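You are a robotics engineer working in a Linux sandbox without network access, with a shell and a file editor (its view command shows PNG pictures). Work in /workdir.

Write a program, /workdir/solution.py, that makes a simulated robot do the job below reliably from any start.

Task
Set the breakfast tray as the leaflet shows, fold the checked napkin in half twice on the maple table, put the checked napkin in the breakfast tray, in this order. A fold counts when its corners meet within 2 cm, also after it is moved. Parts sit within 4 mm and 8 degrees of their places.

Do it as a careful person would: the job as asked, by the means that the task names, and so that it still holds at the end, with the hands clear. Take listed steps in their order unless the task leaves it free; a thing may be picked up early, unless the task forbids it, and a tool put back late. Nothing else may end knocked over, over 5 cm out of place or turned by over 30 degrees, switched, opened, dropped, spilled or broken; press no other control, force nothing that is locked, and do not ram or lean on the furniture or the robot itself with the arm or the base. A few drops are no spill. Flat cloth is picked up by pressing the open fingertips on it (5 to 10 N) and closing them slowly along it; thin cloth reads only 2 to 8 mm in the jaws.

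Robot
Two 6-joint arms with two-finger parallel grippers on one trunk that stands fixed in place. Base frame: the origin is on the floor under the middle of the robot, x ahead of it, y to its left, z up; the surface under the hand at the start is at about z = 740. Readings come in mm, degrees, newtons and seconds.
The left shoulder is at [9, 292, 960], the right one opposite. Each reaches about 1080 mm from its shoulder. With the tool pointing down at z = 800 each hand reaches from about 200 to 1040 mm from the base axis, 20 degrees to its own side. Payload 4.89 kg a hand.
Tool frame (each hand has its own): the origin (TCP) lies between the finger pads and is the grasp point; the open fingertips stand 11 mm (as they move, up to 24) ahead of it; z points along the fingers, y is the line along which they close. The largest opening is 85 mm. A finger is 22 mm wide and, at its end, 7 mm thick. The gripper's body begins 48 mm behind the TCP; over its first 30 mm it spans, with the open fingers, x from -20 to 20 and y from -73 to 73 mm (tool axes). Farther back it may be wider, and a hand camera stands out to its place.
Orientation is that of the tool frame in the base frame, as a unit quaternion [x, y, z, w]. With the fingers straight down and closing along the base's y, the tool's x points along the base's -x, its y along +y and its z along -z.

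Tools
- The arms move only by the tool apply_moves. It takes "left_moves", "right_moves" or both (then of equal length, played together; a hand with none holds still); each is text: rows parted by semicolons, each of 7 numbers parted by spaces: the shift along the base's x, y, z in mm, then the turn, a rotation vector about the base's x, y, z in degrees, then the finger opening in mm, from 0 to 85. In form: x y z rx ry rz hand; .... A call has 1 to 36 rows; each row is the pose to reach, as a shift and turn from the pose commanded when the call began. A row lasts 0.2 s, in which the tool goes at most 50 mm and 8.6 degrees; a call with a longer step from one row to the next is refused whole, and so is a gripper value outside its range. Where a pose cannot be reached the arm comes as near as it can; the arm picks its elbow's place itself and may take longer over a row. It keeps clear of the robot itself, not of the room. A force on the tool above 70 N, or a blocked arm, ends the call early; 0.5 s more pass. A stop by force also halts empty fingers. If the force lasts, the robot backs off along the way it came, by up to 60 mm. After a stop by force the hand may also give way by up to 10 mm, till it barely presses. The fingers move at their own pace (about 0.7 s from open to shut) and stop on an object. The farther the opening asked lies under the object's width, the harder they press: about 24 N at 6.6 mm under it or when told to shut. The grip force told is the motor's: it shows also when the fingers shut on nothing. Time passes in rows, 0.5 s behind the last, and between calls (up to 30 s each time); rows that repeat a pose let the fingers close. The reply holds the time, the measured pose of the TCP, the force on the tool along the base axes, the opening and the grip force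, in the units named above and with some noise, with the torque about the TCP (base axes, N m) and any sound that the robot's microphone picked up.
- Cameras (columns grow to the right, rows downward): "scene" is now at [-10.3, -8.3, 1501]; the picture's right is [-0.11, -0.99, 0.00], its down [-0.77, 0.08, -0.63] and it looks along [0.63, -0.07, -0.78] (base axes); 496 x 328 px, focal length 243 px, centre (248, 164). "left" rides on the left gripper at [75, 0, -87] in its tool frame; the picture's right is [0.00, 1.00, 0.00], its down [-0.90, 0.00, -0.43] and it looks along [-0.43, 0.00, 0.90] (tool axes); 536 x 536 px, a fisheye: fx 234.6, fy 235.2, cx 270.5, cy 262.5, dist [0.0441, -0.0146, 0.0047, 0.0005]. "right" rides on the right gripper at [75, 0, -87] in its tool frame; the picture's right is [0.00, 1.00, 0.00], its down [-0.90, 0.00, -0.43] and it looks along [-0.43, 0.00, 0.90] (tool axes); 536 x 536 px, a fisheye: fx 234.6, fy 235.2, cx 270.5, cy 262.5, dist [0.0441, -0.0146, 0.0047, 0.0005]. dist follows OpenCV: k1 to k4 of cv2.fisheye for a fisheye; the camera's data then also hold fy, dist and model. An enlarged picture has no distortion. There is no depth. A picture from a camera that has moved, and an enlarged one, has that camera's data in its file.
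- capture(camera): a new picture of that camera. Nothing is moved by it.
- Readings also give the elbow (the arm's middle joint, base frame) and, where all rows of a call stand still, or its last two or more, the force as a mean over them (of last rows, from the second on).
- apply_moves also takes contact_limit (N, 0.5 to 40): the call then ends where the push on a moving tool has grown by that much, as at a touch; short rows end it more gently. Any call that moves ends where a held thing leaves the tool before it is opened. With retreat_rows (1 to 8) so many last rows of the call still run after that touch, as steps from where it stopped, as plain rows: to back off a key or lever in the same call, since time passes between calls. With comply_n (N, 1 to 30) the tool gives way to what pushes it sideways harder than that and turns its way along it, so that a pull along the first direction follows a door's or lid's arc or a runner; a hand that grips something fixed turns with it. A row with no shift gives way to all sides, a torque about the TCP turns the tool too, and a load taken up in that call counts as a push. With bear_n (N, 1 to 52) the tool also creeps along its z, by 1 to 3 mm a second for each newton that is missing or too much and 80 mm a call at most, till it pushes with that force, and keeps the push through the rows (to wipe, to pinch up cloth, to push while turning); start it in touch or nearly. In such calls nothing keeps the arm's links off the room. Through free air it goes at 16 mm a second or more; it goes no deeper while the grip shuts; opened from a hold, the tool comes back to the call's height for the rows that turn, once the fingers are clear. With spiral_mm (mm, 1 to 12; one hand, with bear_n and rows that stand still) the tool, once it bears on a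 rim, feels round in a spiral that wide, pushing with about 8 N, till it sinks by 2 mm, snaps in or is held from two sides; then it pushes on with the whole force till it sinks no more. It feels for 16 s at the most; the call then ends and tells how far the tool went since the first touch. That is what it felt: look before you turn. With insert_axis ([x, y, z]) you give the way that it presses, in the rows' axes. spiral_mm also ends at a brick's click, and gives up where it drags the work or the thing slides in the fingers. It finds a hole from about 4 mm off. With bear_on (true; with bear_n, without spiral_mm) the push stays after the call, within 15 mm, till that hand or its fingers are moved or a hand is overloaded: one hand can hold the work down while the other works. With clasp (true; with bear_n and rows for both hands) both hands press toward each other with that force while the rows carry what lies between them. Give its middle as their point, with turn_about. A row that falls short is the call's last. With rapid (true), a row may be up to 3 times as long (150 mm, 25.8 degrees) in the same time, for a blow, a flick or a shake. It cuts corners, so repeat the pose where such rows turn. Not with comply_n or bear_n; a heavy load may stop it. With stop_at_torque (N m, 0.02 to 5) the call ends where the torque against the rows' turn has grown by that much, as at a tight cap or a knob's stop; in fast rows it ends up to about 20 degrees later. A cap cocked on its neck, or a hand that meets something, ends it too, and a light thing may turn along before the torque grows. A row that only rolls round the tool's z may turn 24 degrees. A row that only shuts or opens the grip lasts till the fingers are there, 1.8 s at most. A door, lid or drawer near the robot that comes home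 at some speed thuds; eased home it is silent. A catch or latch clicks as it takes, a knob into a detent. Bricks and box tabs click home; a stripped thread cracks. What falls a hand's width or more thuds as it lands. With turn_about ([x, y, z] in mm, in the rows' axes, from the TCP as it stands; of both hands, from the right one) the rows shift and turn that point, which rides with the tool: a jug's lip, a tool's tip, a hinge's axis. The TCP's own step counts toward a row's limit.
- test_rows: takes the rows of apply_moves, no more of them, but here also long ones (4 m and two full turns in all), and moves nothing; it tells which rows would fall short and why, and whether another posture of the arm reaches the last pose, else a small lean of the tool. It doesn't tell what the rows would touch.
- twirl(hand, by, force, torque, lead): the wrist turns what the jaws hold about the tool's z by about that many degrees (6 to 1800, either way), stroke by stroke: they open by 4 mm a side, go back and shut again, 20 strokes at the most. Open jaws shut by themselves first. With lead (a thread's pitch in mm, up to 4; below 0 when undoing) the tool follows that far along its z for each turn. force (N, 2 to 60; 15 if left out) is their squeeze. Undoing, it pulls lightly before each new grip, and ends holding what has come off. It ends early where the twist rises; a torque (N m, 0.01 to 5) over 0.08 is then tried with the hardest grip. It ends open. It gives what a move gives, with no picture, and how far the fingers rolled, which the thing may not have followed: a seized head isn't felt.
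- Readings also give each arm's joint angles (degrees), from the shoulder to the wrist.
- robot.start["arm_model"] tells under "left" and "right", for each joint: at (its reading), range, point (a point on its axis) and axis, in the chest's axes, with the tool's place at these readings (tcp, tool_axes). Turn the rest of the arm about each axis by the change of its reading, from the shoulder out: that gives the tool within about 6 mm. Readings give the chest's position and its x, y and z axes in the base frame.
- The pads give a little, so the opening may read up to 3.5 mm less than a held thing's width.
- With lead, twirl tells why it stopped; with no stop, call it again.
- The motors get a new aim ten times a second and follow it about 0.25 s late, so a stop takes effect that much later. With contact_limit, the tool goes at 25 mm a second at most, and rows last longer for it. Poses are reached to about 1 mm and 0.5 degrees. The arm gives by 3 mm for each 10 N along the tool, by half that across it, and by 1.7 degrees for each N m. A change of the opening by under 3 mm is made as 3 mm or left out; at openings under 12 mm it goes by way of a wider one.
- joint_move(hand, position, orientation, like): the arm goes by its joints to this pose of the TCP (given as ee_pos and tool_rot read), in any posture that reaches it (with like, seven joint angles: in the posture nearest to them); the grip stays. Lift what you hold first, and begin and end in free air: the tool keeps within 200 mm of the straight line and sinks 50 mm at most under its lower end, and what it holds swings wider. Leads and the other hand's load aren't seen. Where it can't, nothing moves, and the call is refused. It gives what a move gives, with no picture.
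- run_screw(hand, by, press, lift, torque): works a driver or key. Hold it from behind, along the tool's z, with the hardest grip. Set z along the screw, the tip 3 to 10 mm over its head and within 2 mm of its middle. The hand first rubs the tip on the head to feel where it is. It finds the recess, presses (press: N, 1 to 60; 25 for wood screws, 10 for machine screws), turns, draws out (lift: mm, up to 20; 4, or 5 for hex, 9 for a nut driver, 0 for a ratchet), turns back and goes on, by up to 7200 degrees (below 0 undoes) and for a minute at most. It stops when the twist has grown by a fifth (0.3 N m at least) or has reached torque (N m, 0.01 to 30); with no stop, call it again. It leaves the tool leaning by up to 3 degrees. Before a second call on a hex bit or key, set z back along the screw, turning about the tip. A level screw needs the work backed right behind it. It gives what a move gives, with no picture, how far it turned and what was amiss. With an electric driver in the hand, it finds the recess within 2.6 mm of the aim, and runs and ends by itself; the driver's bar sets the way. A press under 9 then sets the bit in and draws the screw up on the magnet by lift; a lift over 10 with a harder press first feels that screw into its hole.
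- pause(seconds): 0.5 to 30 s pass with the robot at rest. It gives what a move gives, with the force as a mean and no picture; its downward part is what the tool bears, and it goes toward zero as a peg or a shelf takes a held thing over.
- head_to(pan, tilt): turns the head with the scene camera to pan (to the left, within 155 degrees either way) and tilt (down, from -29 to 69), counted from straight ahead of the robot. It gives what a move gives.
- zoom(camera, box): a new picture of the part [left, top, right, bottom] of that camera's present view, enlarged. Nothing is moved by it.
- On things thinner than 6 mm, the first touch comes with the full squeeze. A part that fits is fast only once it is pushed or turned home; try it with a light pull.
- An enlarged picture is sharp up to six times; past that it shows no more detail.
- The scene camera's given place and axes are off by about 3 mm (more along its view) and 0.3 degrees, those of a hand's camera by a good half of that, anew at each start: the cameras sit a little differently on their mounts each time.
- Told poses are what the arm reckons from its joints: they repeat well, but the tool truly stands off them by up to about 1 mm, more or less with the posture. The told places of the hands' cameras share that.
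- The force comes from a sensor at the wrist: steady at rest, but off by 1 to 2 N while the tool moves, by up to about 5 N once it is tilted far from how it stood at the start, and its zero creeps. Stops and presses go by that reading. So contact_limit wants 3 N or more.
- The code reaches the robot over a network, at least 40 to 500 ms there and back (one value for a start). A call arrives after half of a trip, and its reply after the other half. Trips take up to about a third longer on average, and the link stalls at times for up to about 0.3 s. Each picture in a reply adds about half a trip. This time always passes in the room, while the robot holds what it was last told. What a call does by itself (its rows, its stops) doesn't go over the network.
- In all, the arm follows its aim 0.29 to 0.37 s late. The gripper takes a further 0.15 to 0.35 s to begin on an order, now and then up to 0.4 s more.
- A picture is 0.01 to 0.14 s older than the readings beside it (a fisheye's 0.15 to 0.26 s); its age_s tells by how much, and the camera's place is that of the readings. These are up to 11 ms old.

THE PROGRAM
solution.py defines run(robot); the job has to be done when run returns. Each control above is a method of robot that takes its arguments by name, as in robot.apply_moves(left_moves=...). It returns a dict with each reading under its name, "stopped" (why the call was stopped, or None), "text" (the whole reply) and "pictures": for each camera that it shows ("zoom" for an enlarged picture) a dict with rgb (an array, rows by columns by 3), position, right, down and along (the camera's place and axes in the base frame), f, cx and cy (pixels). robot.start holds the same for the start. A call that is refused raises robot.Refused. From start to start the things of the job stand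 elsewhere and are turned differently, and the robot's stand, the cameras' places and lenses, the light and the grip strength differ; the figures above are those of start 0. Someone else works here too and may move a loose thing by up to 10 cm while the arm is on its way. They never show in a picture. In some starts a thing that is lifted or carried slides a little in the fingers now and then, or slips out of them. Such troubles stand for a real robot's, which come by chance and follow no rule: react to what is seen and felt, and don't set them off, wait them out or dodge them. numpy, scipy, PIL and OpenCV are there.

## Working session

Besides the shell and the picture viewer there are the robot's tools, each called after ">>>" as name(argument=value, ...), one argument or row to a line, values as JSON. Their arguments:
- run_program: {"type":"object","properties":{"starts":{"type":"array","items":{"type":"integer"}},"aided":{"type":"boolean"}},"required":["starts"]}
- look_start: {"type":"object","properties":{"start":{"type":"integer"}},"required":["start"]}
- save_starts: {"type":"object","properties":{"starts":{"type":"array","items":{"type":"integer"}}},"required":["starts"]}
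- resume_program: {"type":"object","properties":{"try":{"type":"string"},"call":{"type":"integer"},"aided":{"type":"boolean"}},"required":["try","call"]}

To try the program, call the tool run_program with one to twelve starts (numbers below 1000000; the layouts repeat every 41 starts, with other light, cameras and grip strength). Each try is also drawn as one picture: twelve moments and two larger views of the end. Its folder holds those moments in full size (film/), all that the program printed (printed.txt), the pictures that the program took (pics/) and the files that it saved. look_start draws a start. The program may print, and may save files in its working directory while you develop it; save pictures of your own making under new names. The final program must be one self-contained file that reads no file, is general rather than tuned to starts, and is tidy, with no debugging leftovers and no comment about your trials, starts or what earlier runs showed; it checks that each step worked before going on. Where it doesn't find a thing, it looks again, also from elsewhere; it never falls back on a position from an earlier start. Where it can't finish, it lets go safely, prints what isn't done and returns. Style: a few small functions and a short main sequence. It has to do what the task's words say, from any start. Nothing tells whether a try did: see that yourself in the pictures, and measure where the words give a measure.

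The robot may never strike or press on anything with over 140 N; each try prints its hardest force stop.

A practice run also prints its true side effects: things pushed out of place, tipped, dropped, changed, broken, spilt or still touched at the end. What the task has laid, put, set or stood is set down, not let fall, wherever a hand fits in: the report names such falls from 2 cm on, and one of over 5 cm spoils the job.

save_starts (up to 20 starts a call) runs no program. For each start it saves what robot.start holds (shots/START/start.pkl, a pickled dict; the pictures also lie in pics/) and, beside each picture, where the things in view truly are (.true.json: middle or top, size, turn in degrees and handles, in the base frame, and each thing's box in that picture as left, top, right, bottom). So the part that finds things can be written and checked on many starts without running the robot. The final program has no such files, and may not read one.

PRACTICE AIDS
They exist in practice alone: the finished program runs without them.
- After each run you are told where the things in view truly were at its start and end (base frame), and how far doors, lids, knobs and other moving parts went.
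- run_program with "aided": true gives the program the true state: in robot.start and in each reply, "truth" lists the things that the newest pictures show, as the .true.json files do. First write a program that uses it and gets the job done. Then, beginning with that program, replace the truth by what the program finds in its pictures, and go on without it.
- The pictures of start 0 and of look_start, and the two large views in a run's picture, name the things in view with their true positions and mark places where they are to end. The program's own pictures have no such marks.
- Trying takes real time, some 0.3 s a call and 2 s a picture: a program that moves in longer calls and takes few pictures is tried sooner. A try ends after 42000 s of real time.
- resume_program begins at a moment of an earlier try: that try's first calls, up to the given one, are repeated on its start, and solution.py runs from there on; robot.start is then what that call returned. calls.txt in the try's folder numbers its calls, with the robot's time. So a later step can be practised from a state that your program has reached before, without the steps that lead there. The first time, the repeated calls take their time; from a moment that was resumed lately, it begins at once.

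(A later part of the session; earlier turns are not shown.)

View /workdir/view/a.png

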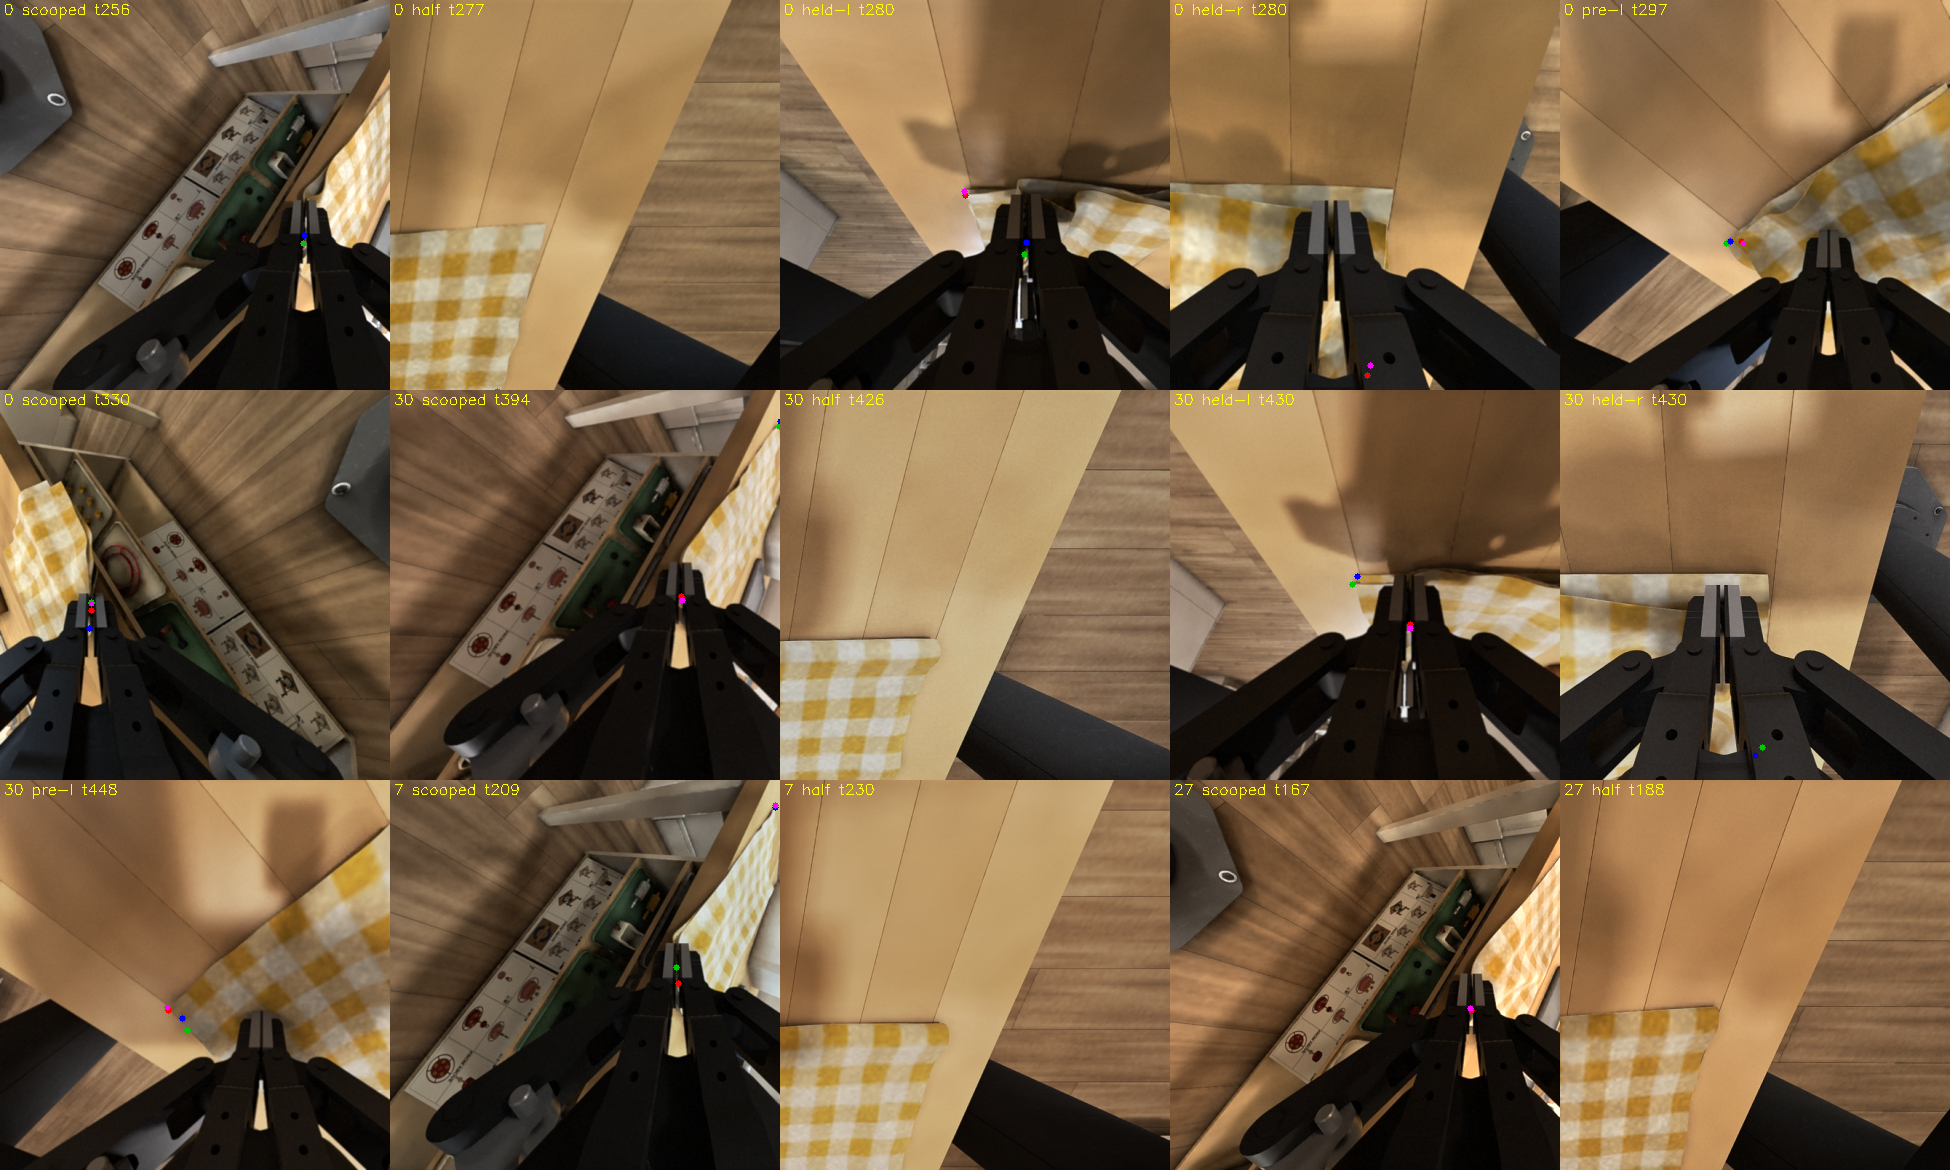

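```bash
cd /workdir; wc -l src/*.py
```

```text
  265 src/a_base.py
  253 src/b2_set.py
  264 src/b_tray.py
  221 src/c_see.py
  385 src/d_act.py
  201 src/e_napkin.py
   26 src/f_main.py
 1615 total
```

```bash
cd /workdir; cat src/a_base.py src/f_main.py
```

```text
"""Set the breakfast tray, fold the checked napkin twice and lay it in the tray."""
from dataclasses import dataclass, field
from itertools import permutations

import cv2
import numpy as np
from scipy import ndimage
from scipy.optimize import least_squares
from scipy.spatial.transform import Rotation

HANDS = ('left', 'right')
SIGN = {'left': 1, 'right': -1}
KEEP = np.nan
TABLE = 740.0           # height of the table top
TOUCH = TABLE + 24.5    # height of the TCP when nearly shut fingertips rest on the table
ARM_BASE = {'left': np.array([60.0, 420.0]), 'right': np.array([60.0, -420.0])}
PARK = {'left': (400, 480), 'right': (400, -600)}
HIGH = 1065.0           # height of a parked hand


class Trouble(Exception):
    """A step cannot be finished."""


# ---------------------------------------------------------------- plane geometry

def unit(v):
    return np.asarray(v, float) / np.linalg.norm(v)


def perp(v):
    return np.array([-v[1], v[0]])


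def heading(degrees):
    return np.array([np.cos(np.radians(degrees)), np.sin(np.radians(degrees))])


def bearing(v):
    return float(np.degrees(np.arctan2(v[1], v[0])))


def wrap(value, period):
    return (value + period / 2) % period - period / 2


def dist(a, b):
    return float(np.linalg.norm(np.subtract(a, b)))


# ---------------------------------------------------------------- arms and cameras

def pose(xy=(KEEP, KEEP), z=KEEP, yaw=KEEP, tilt=KEEP, lean=KEEP, grip=KEEP):
    """A hand's way point; what is left out stays as it is.

    The fingers point down and close across the heading `yaw`. `tilt` swings them toward that
    heading, `lean` swings them to its left. The camera sits on the side opposite the heading.
    """
    return np.array([xy[0], xy[1], z, yaw, tilt, lean, grip], float)


def attitude(p):
    return Rotation.from_euler('ZXY', [p[3], p[5], 180 - p[4]], degrees=True)


def aim(point, back, yaw, tilt, grip=KEEP, lean=0.0):
    """The way point from which the fingers point at a place, `back` mm away."""
    way = pose(point[:2], point[2], yaw, tilt, lean, grip)
    way[:3] -= attitude(way).apply([0, 0, back])
    return way


def finger_length(opening):
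    """How far the fingertips stand ahead of the TCP."""
    return float(np.interp(opening, (0, 41, 60, 72, 85), (TOUCH - TABLE, 23.5, 20.5, 16.7, 11)))


def easy_yaw(hand, xy, yaw):
    """Of the two headings that close the fingers along the same line, the one that suits the arm."""
    outward = bearing(xy - ARM_BASE[hand])
    return outward + wrap(yaw - outward, 180)


def project(picture, points):
    d = np.asarray(points, float) - picture['position']
    x, y, z = d @ picture['right'], d @ picture['down'], d @ picture['along']
    if picture.get('model') == 'fisheye':
        radius = np.hypot(x, y) + 1e-9
        angle = np.arctan2(radius, z)
        scale = angle * np.polyval([*picture['dist'][::-1], 1], angle ** 2) / radius
    else:
        scale = 1 / np.maximum(z, 1e-3)
    return np.stack([picture['cx'] + picture['f'] * x * scale,
                     picture['cy'] + picture.get('fy', picture['f']) * y * scale], -1)


class Rig:
    """The robot, driven by absolute way points."""

    def __init__(self, robot):
        self.robot, self.reply = robot, robot.start
        self.yaw = {hand: 0.0 for hand in HANDS}
        self.grip = {hand: min(85.0, self.width(hand)) for hand in HANDS}
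        self.cameras = dict(robot.start['pictures'])
        self.mounted = {hand: (self.position(hand), self.rotation(hand)) for hand in HANDS}
        self.offset = {camera: np.zeros(3) for camera in (*HANDS, 'scene')}

    def position(self, hand):
        return np.array(self.reply[hand + '_ee_pos'], float)

    def rotation(self, hand):
        return Rotation.from_quat(self.reply[hand + '_tool_rot'])

    def width(self, hand):
        return self.reply[hand + '_gripper_width']

    def pose(self, hand):
        upright = self.rotation(hand) * Rotation.from_euler('Y', -180, degrees=True)
        yaw, lean, tilt = upright.as_euler('ZXY', degrees=True)
        yaw = self.yaw[hand] + wrap(yaw - self.yaw[hand], 360)
        return np.array([*self.position(hand), yaw, -tilt, lean, self.grip[hand]])

    def move(self, step=40, left=None, right=None, **options):
        """Take one hand or both through way points; tells why the move stopped early, if it did."""
        ways = {hand: np.atleast_2d(way) for hand, way in zip(HANDS, (left, right)) if way is not None}
        rapid = options.get('rapid')
        paths = {hand: [self.pose(hand)] for hand in ways}
        for k in range(max(map(len, ways.values()))):
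            legs = {hand: np.nan_to_num((way[k] if k < len(way) else pose()) - paths[hand][-1])
                    for hand, way in ways.items()}
            count = max(max(np.linalg.norm(leg[:3]) / step, np.abs(leg[3:6]).sum() / (20 if rapid else 8))
                        for leg in legs.values())
            count = max(1, int(np.ceil(count)))
            for hand, leg in legs.items():
                start = paths[hand][-1]
                paths[hand] += [start + leg * (i + 1) / count for i in range(count)]
                if rapid:
                    paths[hand].append(start + leg)
        for first in range(1, len(next(iter(paths.values()))), 36):
            stopped = self.send({hand: path[first:first + 36] for hand, path in paths.items()}, options)
            if stopped:
                return stopped
        return None

    def travel(self, **ways):
        """A quick move through free air."""
        return self.move(step=100, rapid=True, **ways)

    def insist(self, step=40, **ways):
        """A move that goes on to its last way point when it is cut short, as by a slip."""
        if self.move(step, **ways):
            self.move(step, **{hand: np.atleast_2d(way)[-1] for hand, way in ways.items()})

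    def rows(self, paths):
        rows = {}
        for hand, path in paths.items():
            origin, back, turn, table = self.position(hand), self.rotation(hand).inv(), np.zeros(3), []
            for way in path:
                short = (attitude(way) * back).as_rotvec(degrees=True)
                turn = min(short, short * (1 - 360 / max(np.linalg.norm(short), 1)), key=lambda v: dist(v, turn))
                table.append((*(way[:3] - origin), *turn, np.clip(np.nan_to_num(way[6], nan=self.grip[hand]), 0, 85)))
            rows[hand + '_moves'] = '; '.join(' '.join(f'{v:.2f}' for v in row) for row in table)
        return rows

    def reaches(self, **paths):
        return 'fall short' not in self.robot.test_rows(**self.rows(paths))['text']

    def send(self, paths, options):
        self.reply = self.robot.apply_moves(**self.rows(paths), **options)
        for hand, path in paths.items():
            self.yaw[hand], self.grip[hand] = path[-1][3], path[-1][6]
        return self.reply['stopped']

    def capture(self, camera):
        self.cameras[camera] = self.robot.capture(camera=camera)['pictures'][camera]
        if camera in HANDS:
            self.mounted[camera] = self.position(camera), self.rotation(camera)
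        return self.cameras[camera]

    def camera(self, name):
        """A camera's data at its present place."""
        data = dict(self.cameras[name])
        if name in HANDS:
            origin, rotation = self.mounted[name]
            turn = self.rotation(name) * rotation.inv()
            data.update({axis: turn.apply(np.array(data[axis])) for axis in ('right', 'down', 'along')})
            data['position'] = self.position(name) + turn.apply(data['position'] - origin)
        return data

    def zoom(self, camera, xy, half, z=TABLE):
        """An enlarged picture of a level square."""
        data = self.camera(camera)
        seen = project(data, [(xy[0] + a, xy[1] + b, z) for a in (-half, half) for b in (-half, half)])
        size = np.array(data['rgb'].shape[1::-1])
        low = np.clip(seen.min(0), 0, size - 24)
        high = np.clip(seen.max(0), low + 24, size)
        picture = dict(self.robot.zoom(camera=camera, box=[int(v) for v in (*low, *high)])['pictures']['zoom'])
        offset = self.offset[camera]
        picture['position'] = picture['position'] + (self.rotation(camera).apply(offset) if camera in HANDS else offset)
        return picture

    def tiles(self, camera, xy, half, z=TABLE):
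        """The same in four quarters, for more detail."""
        steps = (-half / 2, half / 2)
        return [self.zoom(camera, (xy[0] + a, xy[1] + b), half / 2 + 12, z) for a in steps for b in steps]


# ---------------------------------------------------------------- top views

def blur(image, sigma):
    return cv2.GaussianBlur(np.asarray(image, np.float32), (0, 0), sigma)


def morph(mask, operation, radius):
    disc = cv2.getStructuringElement(cv2.MORPH_ELLIPSE, (2 * int(radius) + 1,) * 2)
    return cv2.morphologyEx(mask.astype(np.uint8), operation, disc) > 0


def away(mask):
    return cv2.distanceTransform((~mask).astype(np.uint8), cv2.DIST_L2, 5)


def largest(mask, weight=None):
    labels, count = ndimage.label(mask)
    if not count:
        return mask
    return labels == 1 + np.argmax(ndimage.sum(mask if weight is None else weight, labels, range(1, count + 1)))


class Top:
    """Pictures laid on a level plane; rows run along x, columns along y.

    `light`, `red` and `yellow` are logarithms of the brightness and of two colour ratios, less
    their values on the bare table, so they depend neither on exposure nor on colour cast.
    """

    def __init__(self, pictures, centre, half, z=TABLE + 2, scale=1.0):
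        self.z, self.scale, self.origin = z, scale, np.asarray(centre[:2], float) - half
        self.eye = np.asarray(pictures[0]['position'])
        steps = np.arange(int(2 * half / scale)) * scale
        grid = np.broadcast_arrays(self.origin[0] + steps[:, None], self.origin[1] + steps[None, :], float(z))
        total = weight = 0
        for picture in pictures:
            u, v = np.moveaxis(project(picture, np.stack(grid, -1)) - 0.5, -1, 0).astype(np.float32)
            rows, columns = picture['rgb'].shape[:2]
            share = np.clip(np.minimum(np.minimum(u, columns - 1 - u), np.minimum(v, rows - 1 - v)), 0, 40)
            total = total + share[..., None] * cv2.remap(np.ascontiguousarray(picture['rgb']), u, v, cv2.INTER_LINEAR)
            weight = weight + share
        self.seen = weight > 0
        self.rgb = total / np.maximum(weight, 1e-6)[..., None]
        level = np.clip(blur(self.rgb, 1) / 255, 0.02, 0.985)
        r, g, b = np.moveaxis(np.log(level) - 0.18 * np.log(1 - level ** 4), -1, 0)
        rough = blur(np.abs(blur(g - b, 2) - blur(g - b, 8)), 6)
        plain = self.seen & (rough < 0.035) & (g - b > 0.15)
        plain = plain if plain.any() else np.ones_like(plain)
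        bare = plain & (r > np.percentile(r[plain], 80) - 0.25)
        self.light, self.red, self.yellow = (c - np.median(c[bare]) for c in (r, r - g, g - b))

    def world(self, cells):
        return self.origin + np.asarray(cells, float) * self.scale

    def at(self, image, xy):
        cells = (np.asarray(xy) - self.origin) / self.scale
        flat = cells.reshape(-1, 2).T
        return ndimage.map_coordinates(np.asarray(image, np.float32), flat, order=1).reshape(cells.shape[:-1])


# ---------------------------------------------------------------- the job

def let_go_safely(rig):
    """Lower what the hands still hold till it touches, let go of it and draw the hands back."""
    for hand in HANDS:
        if rig.width(hand) > rig.grip[hand] + 0.8:
            rig.move(contact_limit=4, **{hand: pose(z=TOUCH)})
            rig.move(**{hand: pose(grip=rig.width(hand) + 25)})
    park(rig)


def run(robot):
    rig, steps = Rig(robot), ['set the breakfast tray', 'fold the napkin twice', 'put the napkin in the tray']
    try:
        bench, pictures = find_bench(rig)
        spreader = Spreader(rig, bench)
        clear_heap(rig, bench, spreader, pictures)
        set_tray(rig, bench)
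        steps.pop(0)
        fold_and_stow(rig, bench, spreader)
        park(rig)
    except (Trouble, robot.Refused) as trouble:
        let_go_safely(rig)
        print(f'Stopped, as {trouble}. Not done: {", ".join(steps)}.')
```

```bash
cd /workdir; cat src/c_see.py src/e_napkin.py
```

```text
# ---------------------------------------------------------------- seeing the napkin

SIDE = 293.0    # length of the napkin's side
CHECK = 33.5    # period of its pattern
BORDER = 4.4    # a hem runs this far outside the middle of a stripe
WHOLE = 7.5     # the tip of a corner that lies flat is nearer than this to the outline
ACROSS = np.linspace(2, 2 + CHECK, 16, endpoint=False)


@dataclass
class Corner:
    """A square corner; the cloth lies between its side `first` and the side left of that.

    `flaw` is how much of its tip is missing, as when it is curled.
    """
    tip: np.ndarray
    first: np.ndarray
    flaw: float = 0.0

    @property
    def second(self):
        return perp(self.first)

    @property
    def inward(self):
        return unit(self.first + self.second)


@dataclass
class Hem:
    """A straight piece of the napkin's own border, with the cloth on its left."""
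    start: np.ndarray
    end: np.ndarray
    quality: float

    @property
    def along(self):
        return unit(self.end - self.start)

    @property
    def length(self):
        return dist(self.start, self.end)


def cloth_mask(top):
    """Where the napkin is. Its colours lie on one curve from white to yellow; wood is redder."""
    lit = top.seen & (top.light > -1.3)
    tint = np.clip(top.yellow, -0.3, 0.7)
    curve = np.array([-0.23, 0.36, -0.055])
    dots = morph(lit & (top.yellow > 0.26) & (top.red - np.polyval(curve, tint) < 0.07), cv2.MORPH_OPEN, 2 / top.scale)
    dots &= largest(away(dots) * top.scale < 24, dots)
    if dots.sum() * top.scale ** 2 < 400:
        return None
    gap = away(dots) * top.scale
    core = morph(dots, cv2.MORPH_CLOSE, 20 / top.scale) & lit
    curve[1:] += np.polyfit(tint[core], (top.red - np.polyval(curve, tint))[core], 1)
    shade = top.light - blur(top.light * dots, 14 / top.scale) / (blur(dots, 14 / top.scale) + 1e-12)
    features = np.dstack([70 + 900 * (top.red - np.polyval(curve, tint)),
                          120 + 150 * np.minimum(top.yellow, -0.22), 120 + 25 * np.clip(shade, -3, 0.2)])
    labels = np.where((gap > 32) | ~top.seen, cv2.GC_BGD, cv2.GC_PR_BGD).astype(np.uint8)
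    labels[core | (lit & (gap < 24) & (features[..., 0] < 88) & (shade > -0.3))] = cv2.GC_PR_FGD
    labels[morph(dots, cv2.MORPH_ERODE, 2 / top.scale) | morph(core, cv2.MORPH_ERODE, 10 / top.scale)] = cv2.GC_FGD
    box = ndimage.find_objects((gap < 48).astype(int))[0]
    part = np.ascontiguousarray(labels[box])
    cv2.setRNGSeed(0)
    cv2.grabCut(np.ascontiguousarray(features[box].clip(0, 255).astype(np.uint8)), part, None,
                np.zeros((1, 65)), np.zeros((1, 65)), 2, cv2.GC_INIT_WITH_MASK)
    labels[box] = part
    return ndimage.binary_fill_holes(largest(morph(labels & 1, cv2.MORPH_OPEN, 2 / top.scale)))


def straight_runs(outline, tolerance=4.0, least=45):
    count, ring, runs, last = len(outline), np.vstack([outline, outline]), [], 0
    for first in range(count):
        last, grew = max(last, first + 2), False
        while last + 1 < first + count:
            chord = ring[first:last + 2] - ring[first]
            if np.abs(chord @ perp(chord[-1])).max() >= tolerance * np.linalg.norm(chord[-1]):
                break
            last, grew = last + 1, True
        if grew and dist(ring[last], ring[first]) >= least:
            runs.append(ring[first:last + 1])
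    return runs


def hem_offset(wave):
    """How far a hem lies from the line at which the phase of the stripes was taken."""
    return wrap(np.angle(wave) * CHECK / (2 * np.pi) - BORDER, CHECK / 2)


class Cloth:
    """The napkin in a top view: its outline, hems and corners."""

    def __init__(self, top, mask):
        self.top, self.mask = top, mask.astype(np.float32)
        self.pattern = np.clip(1 - np.exp(-top.yellow - 0.24), 0, 0.62)
        self.pattern /= np.percentile(self.pattern[mask], 90)
        self.centre = top.world(np.argwhere(mask).mean(0))
        self.openness = mask.sum() * (top.scale / SIDE) ** 2
        self.outline = self.trace(mask)
        self.hems = self.find_hems()
        self.corners = self.find_corners()

    def trace(self, mask, spacing=3.0):
        contour = max(cv2.findContours(mask.astype(np.uint8), cv2.RETR_EXTERNAL, cv2.CHAIN_APPROX_NONE)[0], key=len)
        ring = self.top.world(ndimage.gaussian_filter1d(contour[:, 0, ::-1].astype(float), 2, axis=0, mode='wrap'))
        if cv2.contourArea(ring.astype(np.float32), oriented=True) < 0:
            ring = ring[::-1]
        ring = np.vstack([ring, ring[:1]])
        run = np.r_[0, np.cumsum(np.linalg.norm(np.diff(ring, axis=0), axis=1))]
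        return np.stack([np.interp(np.arange(0, run[-1], spacing), run, c) for c in ring.T], 1)

    def covers(self, xy):
        return self.top.at(self.mask, xy) > 0.5

    def gap(self, xy):
        return np.linalg.norm(self.outline - xy, axis=1).min()

    def weave(self, origin, along, lengths, depths=ACROSS):
        """Complex amplitudes of the stripes that run along a strip and of those that cross it."""
        strip = self.top.at(self.pattern, origin + lengths[:, None, None] * along + depths[None, :, None] * perp(along))
        strip = (strip - strip.mean()) / 0.16
        return (np.mean(strip * np.exp(2j * np.pi * depths / CHECK)[None, :]),
                np.mean(strip * np.exp(2j * np.pi * lengths / CHECK)[:, None]))

    def hem_along(self, run):
        """The hem that a straight run of the outline follows; None where it is a mere fold."""
        middle = run[2:-2].mean(0)
        along = np.linalg.svd(run[2:-2] - middle, full_matrices=False)[2][0]
        along *= np.sign(along @ (run[-1] - run[0]))
        lengths = np.arange((run[0] - middle) @ along, (run[-1] - middle) @ along, 2.0)
        waves = {turn: self.weave(middle, heading(bearing(along) + turn), lengths)[0] for turn in range(-10, 11)}
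        turn = max(waves, key=lambda t: abs(waves[t]))
        wave = waves[turn]
        if abs(wave) < 0.55 or abs(hem_offset(wave)) > 4 or abs(np.radians(turn)) * np.ptp(lengths) > 9:
            return None
        along = heading(bearing(along) + turn)
        line = middle + perp(along) * hem_offset(wave) + np.arange(lengths[0] - 25, lengths[-1] + 25)[:, None] * along
        line = line[largest(self.covers(line + 7 * perp(along)) & ~self.covers(line - 9 * perp(along)))]
        return Hem(line[0], line[-1], abs(wave)) if len(line) > 40 else None

    def corner_at(self, guess, first_side):
        """The napkin's own corner near a place, if the cloth lies flat there, left of `first_side`."""
        sides = [heading(bearing(first_side) + turn) for turn in range(-12, 13, 2)]
        x = max(sides, key=lambda side: np.abs(self.weave(guess, side, ACROSS)).sum())
        y, waves = perp(x), np.array(self.weave(guess, x, ACROSS))
        if np.abs(waves).min() < 0.55 or np.abs(hem_offset(waves)).max() > 5.5:
            return None
        corner = guess + y * hem_offset(waves[0]) + x * hem_offset(waves[1])
        out = np.arange(10, 45, 3.0)[:, None]
        inside, outside = (self.covers(corner + np.vstack([out * x + d * y, out * y + d * x])).mean() for d in (6, -6))
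        return Corner(corner, x, self.gap(corner)) if inside > 0.9 and outside < 0.1 else None

    def find_corners(self):
        """The napkin's own corners: those seen as such, and those where two hems would meet."""
        found = [self.corner_at(*end) for hem in self.hems for end in ((hem.start, hem.along), (hem.end, perp(hem.along)))]
        for before, after in permutations(self.hems, 2):
            if perp(before.along) @ after.along > 0.95:
                tip = before.end + before.along * np.linalg.solve(np.c_[before.along, after.along], after.start - before.end)[0]
                if max(dist(tip, before.end), dist(tip, after.start)) < 50:
                    found.append(Corner(tip, after.along, max(WHOLE, self.gap(tip))))
        kept = []
        for corner in filter(None, found):
            if all(dist(corner.tip, known.tip) > 20 for known in kept):
                kept.append(corner)
        return kept

    def outer_corner(self, guess, first_side):
        """The square corner of the outline near a place, whether hems or folds make it."""
        ring, outward = self.outline, -unit(first_side + perp(first_side))
        near = np.linalg.norm(ring - guess, axis=1) < 70
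        if not near.any():
            return None
        ring = np.roll(ring, -np.argmax(np.where(near, ring @ outward, -np.inf)), 0)
        ahead, behind = ring[4:22], ring[-21:-3]

        def misfit(x):
            offsets = np.r_[ahead @ perp(x) - np.median(ahead @ perp(x)), behind @ x - np.median(behind @ x)]
            return np.abs(offsets).mean()

        x = min((heading(bearing(first_side) + turn) for turn in range(-25, 26)), key=misfit)
        tip = x * np.median(behind @ x) + perp(x) * np.median(ahead @ perp(x))
        return Corner(tip, x, self.gap(tip)) if misfit(x) < 4 else None

    def box(self):
        """The corners of the rectangle that fits the outline best, and how far the outline strays from it."""
        ring, tangents = self.outline, np.roll(self.outline, -3, 0) - np.roll(self.outline, 3, 0)
        tangents = tangents @ (1, 1j)
        yaw = np.degrees(np.angle(np.sum(tangents ** 4))) / 4
        sides = [heading(yaw + 90 * k) for k in range(4)]
        lines = [np.median(ring[np.abs(np.angle(tangents / (side @ (1, 1j)))) < np.pi / 4] @ perp(side)) for side in sides]
        depth = np.min([ring @ perp(side) - line for side, line in zip(sides, lines)], 0)
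        return ([Corner(perp(sides[k]) * lines[k] + perp(sides[k - 1]) * lines[k - 1], sides[k]) for k in range(4)],
                np.abs(depth).max())

    def find_hems(self):
        found, kept = filter(None, map(self.hem_along, straight_runs(self.outline))), []
        for hem in sorted(found, key=lambda h: -h.length * min(h.quality, 0.9)):
            middle = (hem.start + hem.end) / 2
            if not any(k.along @ hem.along > 0.9 and 0 < (middle - k.start) @ k.along < k.length for k in kept):
                kept.append(hem)
        return kept


def see_edge(cloth, guess):
    """Where along x the table's front edge runs, from the step in brightness and colour beside the napkin."""
    top = cloth.top
    band = np.abs(top.origin[0] + np.arange(len(top.light)) * top.scale - guess) < 22
    bare = ~morph(cloth.mask, cv2.MORPH_DILATE, 12)[band].any(0) & top.seen[band].all(0)
    if not band.any() or bare.sum() * top.scale < 40:
        return guess
    step = sum(np.abs(np.median(np.gradient(image[:, bare], axis=0), axis=1)) for image in (top.light, top.red, top.yellow))
    return top.world((np.argmax(blur(step[:, None], 1)[:, 0] * band), 0))[0]


def see_cloth(pictures, centre, half, z=TABLE + 2, scale=1.0):
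    top = Top(pictures, centre, half, z, scale)
    mask = cloth_mask(top)
    return Cloth(top, mask) if mask is not None and mask.sum() * scale ** 2 > 1500 else None


# ---------------------------------------------------------------- the napkin's steps

def find_napkin(rig, xy, half):
    """The whole napkin in one view; it is looked for at a place first, then all over the table."""
    for _ in range(4):
        cloth = look_down(rig, xy, half)
        if cloth and np.abs(cloth.outline - xy).max() < half - 6:
            return cloth
        cloth = cloth or see_cloth(survey(rig), MIDDLE, 700, scale=2.0)
        if cloth:
            xy, half = (cloth.outline.min(0) + cloth.outline.max(0)) / 2, 250
    raise Trouble('the napkin is not to be seen')


def take(rig, steps):
    """Pinch the napkin with both hands and lift it a little; tells whether both hold it."""
    rig.travel(**together(steps[:-1]))
    if grasp(rig, steps[-1]):
        rig.move(**raised(steps[-1], 130))
    if len(holding(rig)) < 2:
        rig.insist(**raised(steps[-1], 20))
        let_go(rig, HANDS)
    return len(holding(rig)) == 2


def swing(rig, lane, hold, turn, flaw):
    """Lay the napkin out from the side that is held, folded in half if it hangs true; tells whether it was folded."""
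    span = hoist(rig, lane, hold, turn)

    def stance(middle, height, turn=0.0):
        return abreast(middle, span, height, turn)

    if len(holding(rig)) == 1:
        hand, = holding(rig)
        trail_out(rig, lane, hand, SIGN[hand] * (1 if turn == hold.turn else -1))
    elif turn != hold.turn or span < SIDE - 2 * MARGIN - 25 or max(corner.flaw for corner in hold.corners) > flaw:
        draw_on(rig, lane, stance, 230)
        lay_down(rig, lane, stance)
    elif corners := fold_over(rig, lane, stance, SIDE, 210, flaw):
        unpinch(rig, HANDS)
        smooth(rig, corners)
        return True
    return False


class Spreader:
    """Opens the napkin bit by bit till it can be folded, and changes its ways when they lead nowhere."""

    def __init__(self, rig, bench):
        self.rig, self.bench, self.dice, self.history = rig, bench, np.random.default_rng(0), []

    def lately(self, *steps):
        return tuple(self.history[-len(steps):]) == steps

    def trail(self, cloth):
        chance = 40 + 70 * self.history[-4:].count('trail')
        options = [(promise + self.dice.uniform(0, chance), *rest) for promise, *rest in tips(cloth, self.bench)]
        self.history.append('trail')
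        lift_by_tip(self.rig, self.bench.lane, options)

    def choose(self, cloth):
        """The most promising hold that both hands can reach, and how they get to it."""
        options = []
        if self.bench.tray.depth(cloth.centre) < 0 and not self.lately('miss', 'miss'):
            options += side_holds(cloth) * (self.history[-4:].count('swing') < 4)
            options += corner_holds(cloth) * (cloth.openness > 0.28 and not self.lately('lay', 'lay', 'lay'))
        options = [hold for hold in options if hold.feasible(cloth, self.bench)]
        options.sort(key=lambda hold: -hold.promise - self.dice.uniform(0, 15))
        while options:
            hold = options[0]
            if way_in := approach(self.rig, hold):
                return hold, *way_in
            options = [other for other in options if dist(other.places, hold.places) > 40]
        return None

    def step(self, cloth):
        """Handle the napkin once; tells whether that folded it."""
        rig, lane, choice = self.rig, self.bench.lane, self.choose(cloth)
        if choice is None:
            self.trail(cloth)
            return False
        hold, turn, steps = choice
        curled = {hand: corner for hand, corner in zip(HANDS, hold.corners) if corner and corner.flaw >= WHOLE}
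        if all(hold.corners) and curled and abs(hold.turn) < 45 and not self.lately('smooth'):
            self.history.append('smooth')
            smooth(rig, curled)
        elif not take(rig, steps):
            self.history.append('miss')
        elif all(hold.corners):
            self.history.append('swing')
            return swing(rig, lane, hold, turn, WHOLE - 0.1 + max(0, self.history.count('swing') - 3))
        else:
            self.history.append('lay')
            lay_sideways(rig, lane, hold, turn)
        return False


def clear_heap(rig, bench, spreader, pictures):
    """Trail the crumpled napkin to the front of the table, where it is out of the way of the parts."""
    heap = see_cloth(pictures, MIDDLE, 700, scale=2.0)
    view = heap.centre if heap else MIDDLE, 150
    for _ in range(5):
        cloth = find_napkin(rig, *view)
        if cloth.centre[0] < bench.front[0] + 200:
            bench.front[0] = see_edge(cloth, bench.front[0])
            return
        spreader.trail(cloth)
        view = bench.lane + (130, 0), 250
    raise Trouble('the napkin cannot be drawn out')


def draw_aside(rig, edge, corners):
    """Slide the once folded napkin along the front edge to where the left hand can take its right end."""
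    centre = np.mean([corner.tip for corner in corners], 0)
    shift = np.array([min(0.0, edge + 125 - centre[0]), ASIDE + SIDE / 2 - centre[1]])
    along = max((corner.first for corner in corners), key=lambda way: way[1])
    if shift[1] < 30:
        return corners
    slide(rig, centre + 90 * along, bearing(along) - 90, centre + shift + (0, 90), 0)
    return neat(look_down(rig, centre + shift, 190), SIDE, SIDE / 2, 14)


def fold_again(rig, lane, corners):
    """Make the second fold. The left hand grips the two open corners by their faces, the right one pinches the crease."""
    corners = draw_aside(rig, lane[0], corners)
    jutting = corners and push_to_edge(rig, 'left', lane[0], corners, -15)
    if not jutting:
        return False
    tip, far, edge = jutting
    rig.travel(right=pose((edge + 200, -200), TOUCH + HANG, 90))
    near = take_corner(rig, 'left', tip, edge)
    if near is None:
        return False
    inward, width = unit(far - tip), dist(far, tip)
    crease, turn = far - SPINE * inward + REACH * perp(inward), bearing(inward) + 90
    margin, reach = (near - tip) @ inward, (near - tip) @ perp(inward)
    ways = {'right': fingers_at(crease, 0, turn + 90)}
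    rig.travel(right=[fingers_at(crease + (60, 0), 220, turn + 90), raised(ways, 110, GAPE)['right']])
    if not grasp(rig, ways):
        wipe_off(rig, 'left', -heading(SCOOP))
        return False

    def stance(middle, height, turn=0.0):
        side = heading(turn + 90)
        left = middle + (width / 2 - margin) * side + (reach + 14 - REACH) * heading(turn)
        return {'left': fingers_at(left, height + min(35 - reach, height / 5), turn - 90, 25),
                'right': fingers_at(middle - (width / 2 - SPINE) * side, height, turn + 90,
                                    12 * abs(np.sin(np.radians(turn))))}

    lane = np.array([edge, lane[1]])
    start, end = (near + crease) / 2 + (50, 20), lane + (80, 0)
    rig.insist(step=30, **together([stance(start + k * (end - start), 130 + k * (HANG - 130), turn * (1 - k))
                                    for k in np.linspace(0, 1, 5)]))
    corners = fold_over(rig, lane, stance, width, 225, 13)
    if corners:
        unpinch(rig, ['right'])
        wipe_off(rig, 'left', -heading(rig.pose('left')[3] + 90))
        rig.travel(right=[pose(z=HIGH), pose(PARK['right'], HIGH, 0, 0, 0)])
        smooth(rig, {'left': corners['left']})
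    return bool(corners)


def stow(rig, bench, corners):
    """Carry the twice folded napkin to the tray by its open corner; tells whether it was taken up."""
    jutting = push_to_edge(rig, 'right', bench.front[0], corners, 0)
    spot = take_corner(rig, 'right', jutting[0], jutting[2]) if jutting else None
    if spot is None:
        return False
    ahead = heading(-SCOOP)
    rig.insist(step=25, right=[under('right', spot + 25 * ahead, 70, 35, 0),
                               fingers_at(spot + 110 * ahead, 200, 90 - SCOOP), pose(z=TOUCH + HANG)])
    end = lay_in_tray(rig, bench.tray)
    if corners := neat(look_down(rig, bench.tray.middle, 150), SIDE / 2 + 2, SIDE / 2, 20):
        smooth(rig, {'right': min(corners, key=lambda corner: dist(corner.tip, end))})
    return True


def in_tray(rig, bench, corners):
    find_tray_again(rig, bench)
    return min(bench.tray.depth(corner.tip) for corner in corners) > 0


def fold_and_stow(rig, bench, spreader, folds=0):
    """Go on from whatever state the napkin is seen in, till it lies in the tray, folded twice."""
    second_lane = np.array([bench.front[0], -ASIDE - SIDE / 4])
    view = bench.lane + (130, 0), 250
    for _ in range(60):
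        cloth = find_napkin(rig, *view)
        corners = folds and neat(cloth, SIDE / folds + folds, SIDE / 2, 11)
        if not corners:
            folds, view = int(spreader.step(cloth)), (bench.lane + (130, 0), 250)
        elif folds == 1:
            folds += fold_again(rig, second_lane, corners)
            view = second_lane + (105, 0), 135
        elif not in_tray(rig, bench, corners):
            view = (bench.tray.middle, 150) if stow(rig, bench, corners) else (second_lane + (70, 0), 150)
        else:
            return
    raise Trouble('the napkin is not folded twice and laid in the tray')
```

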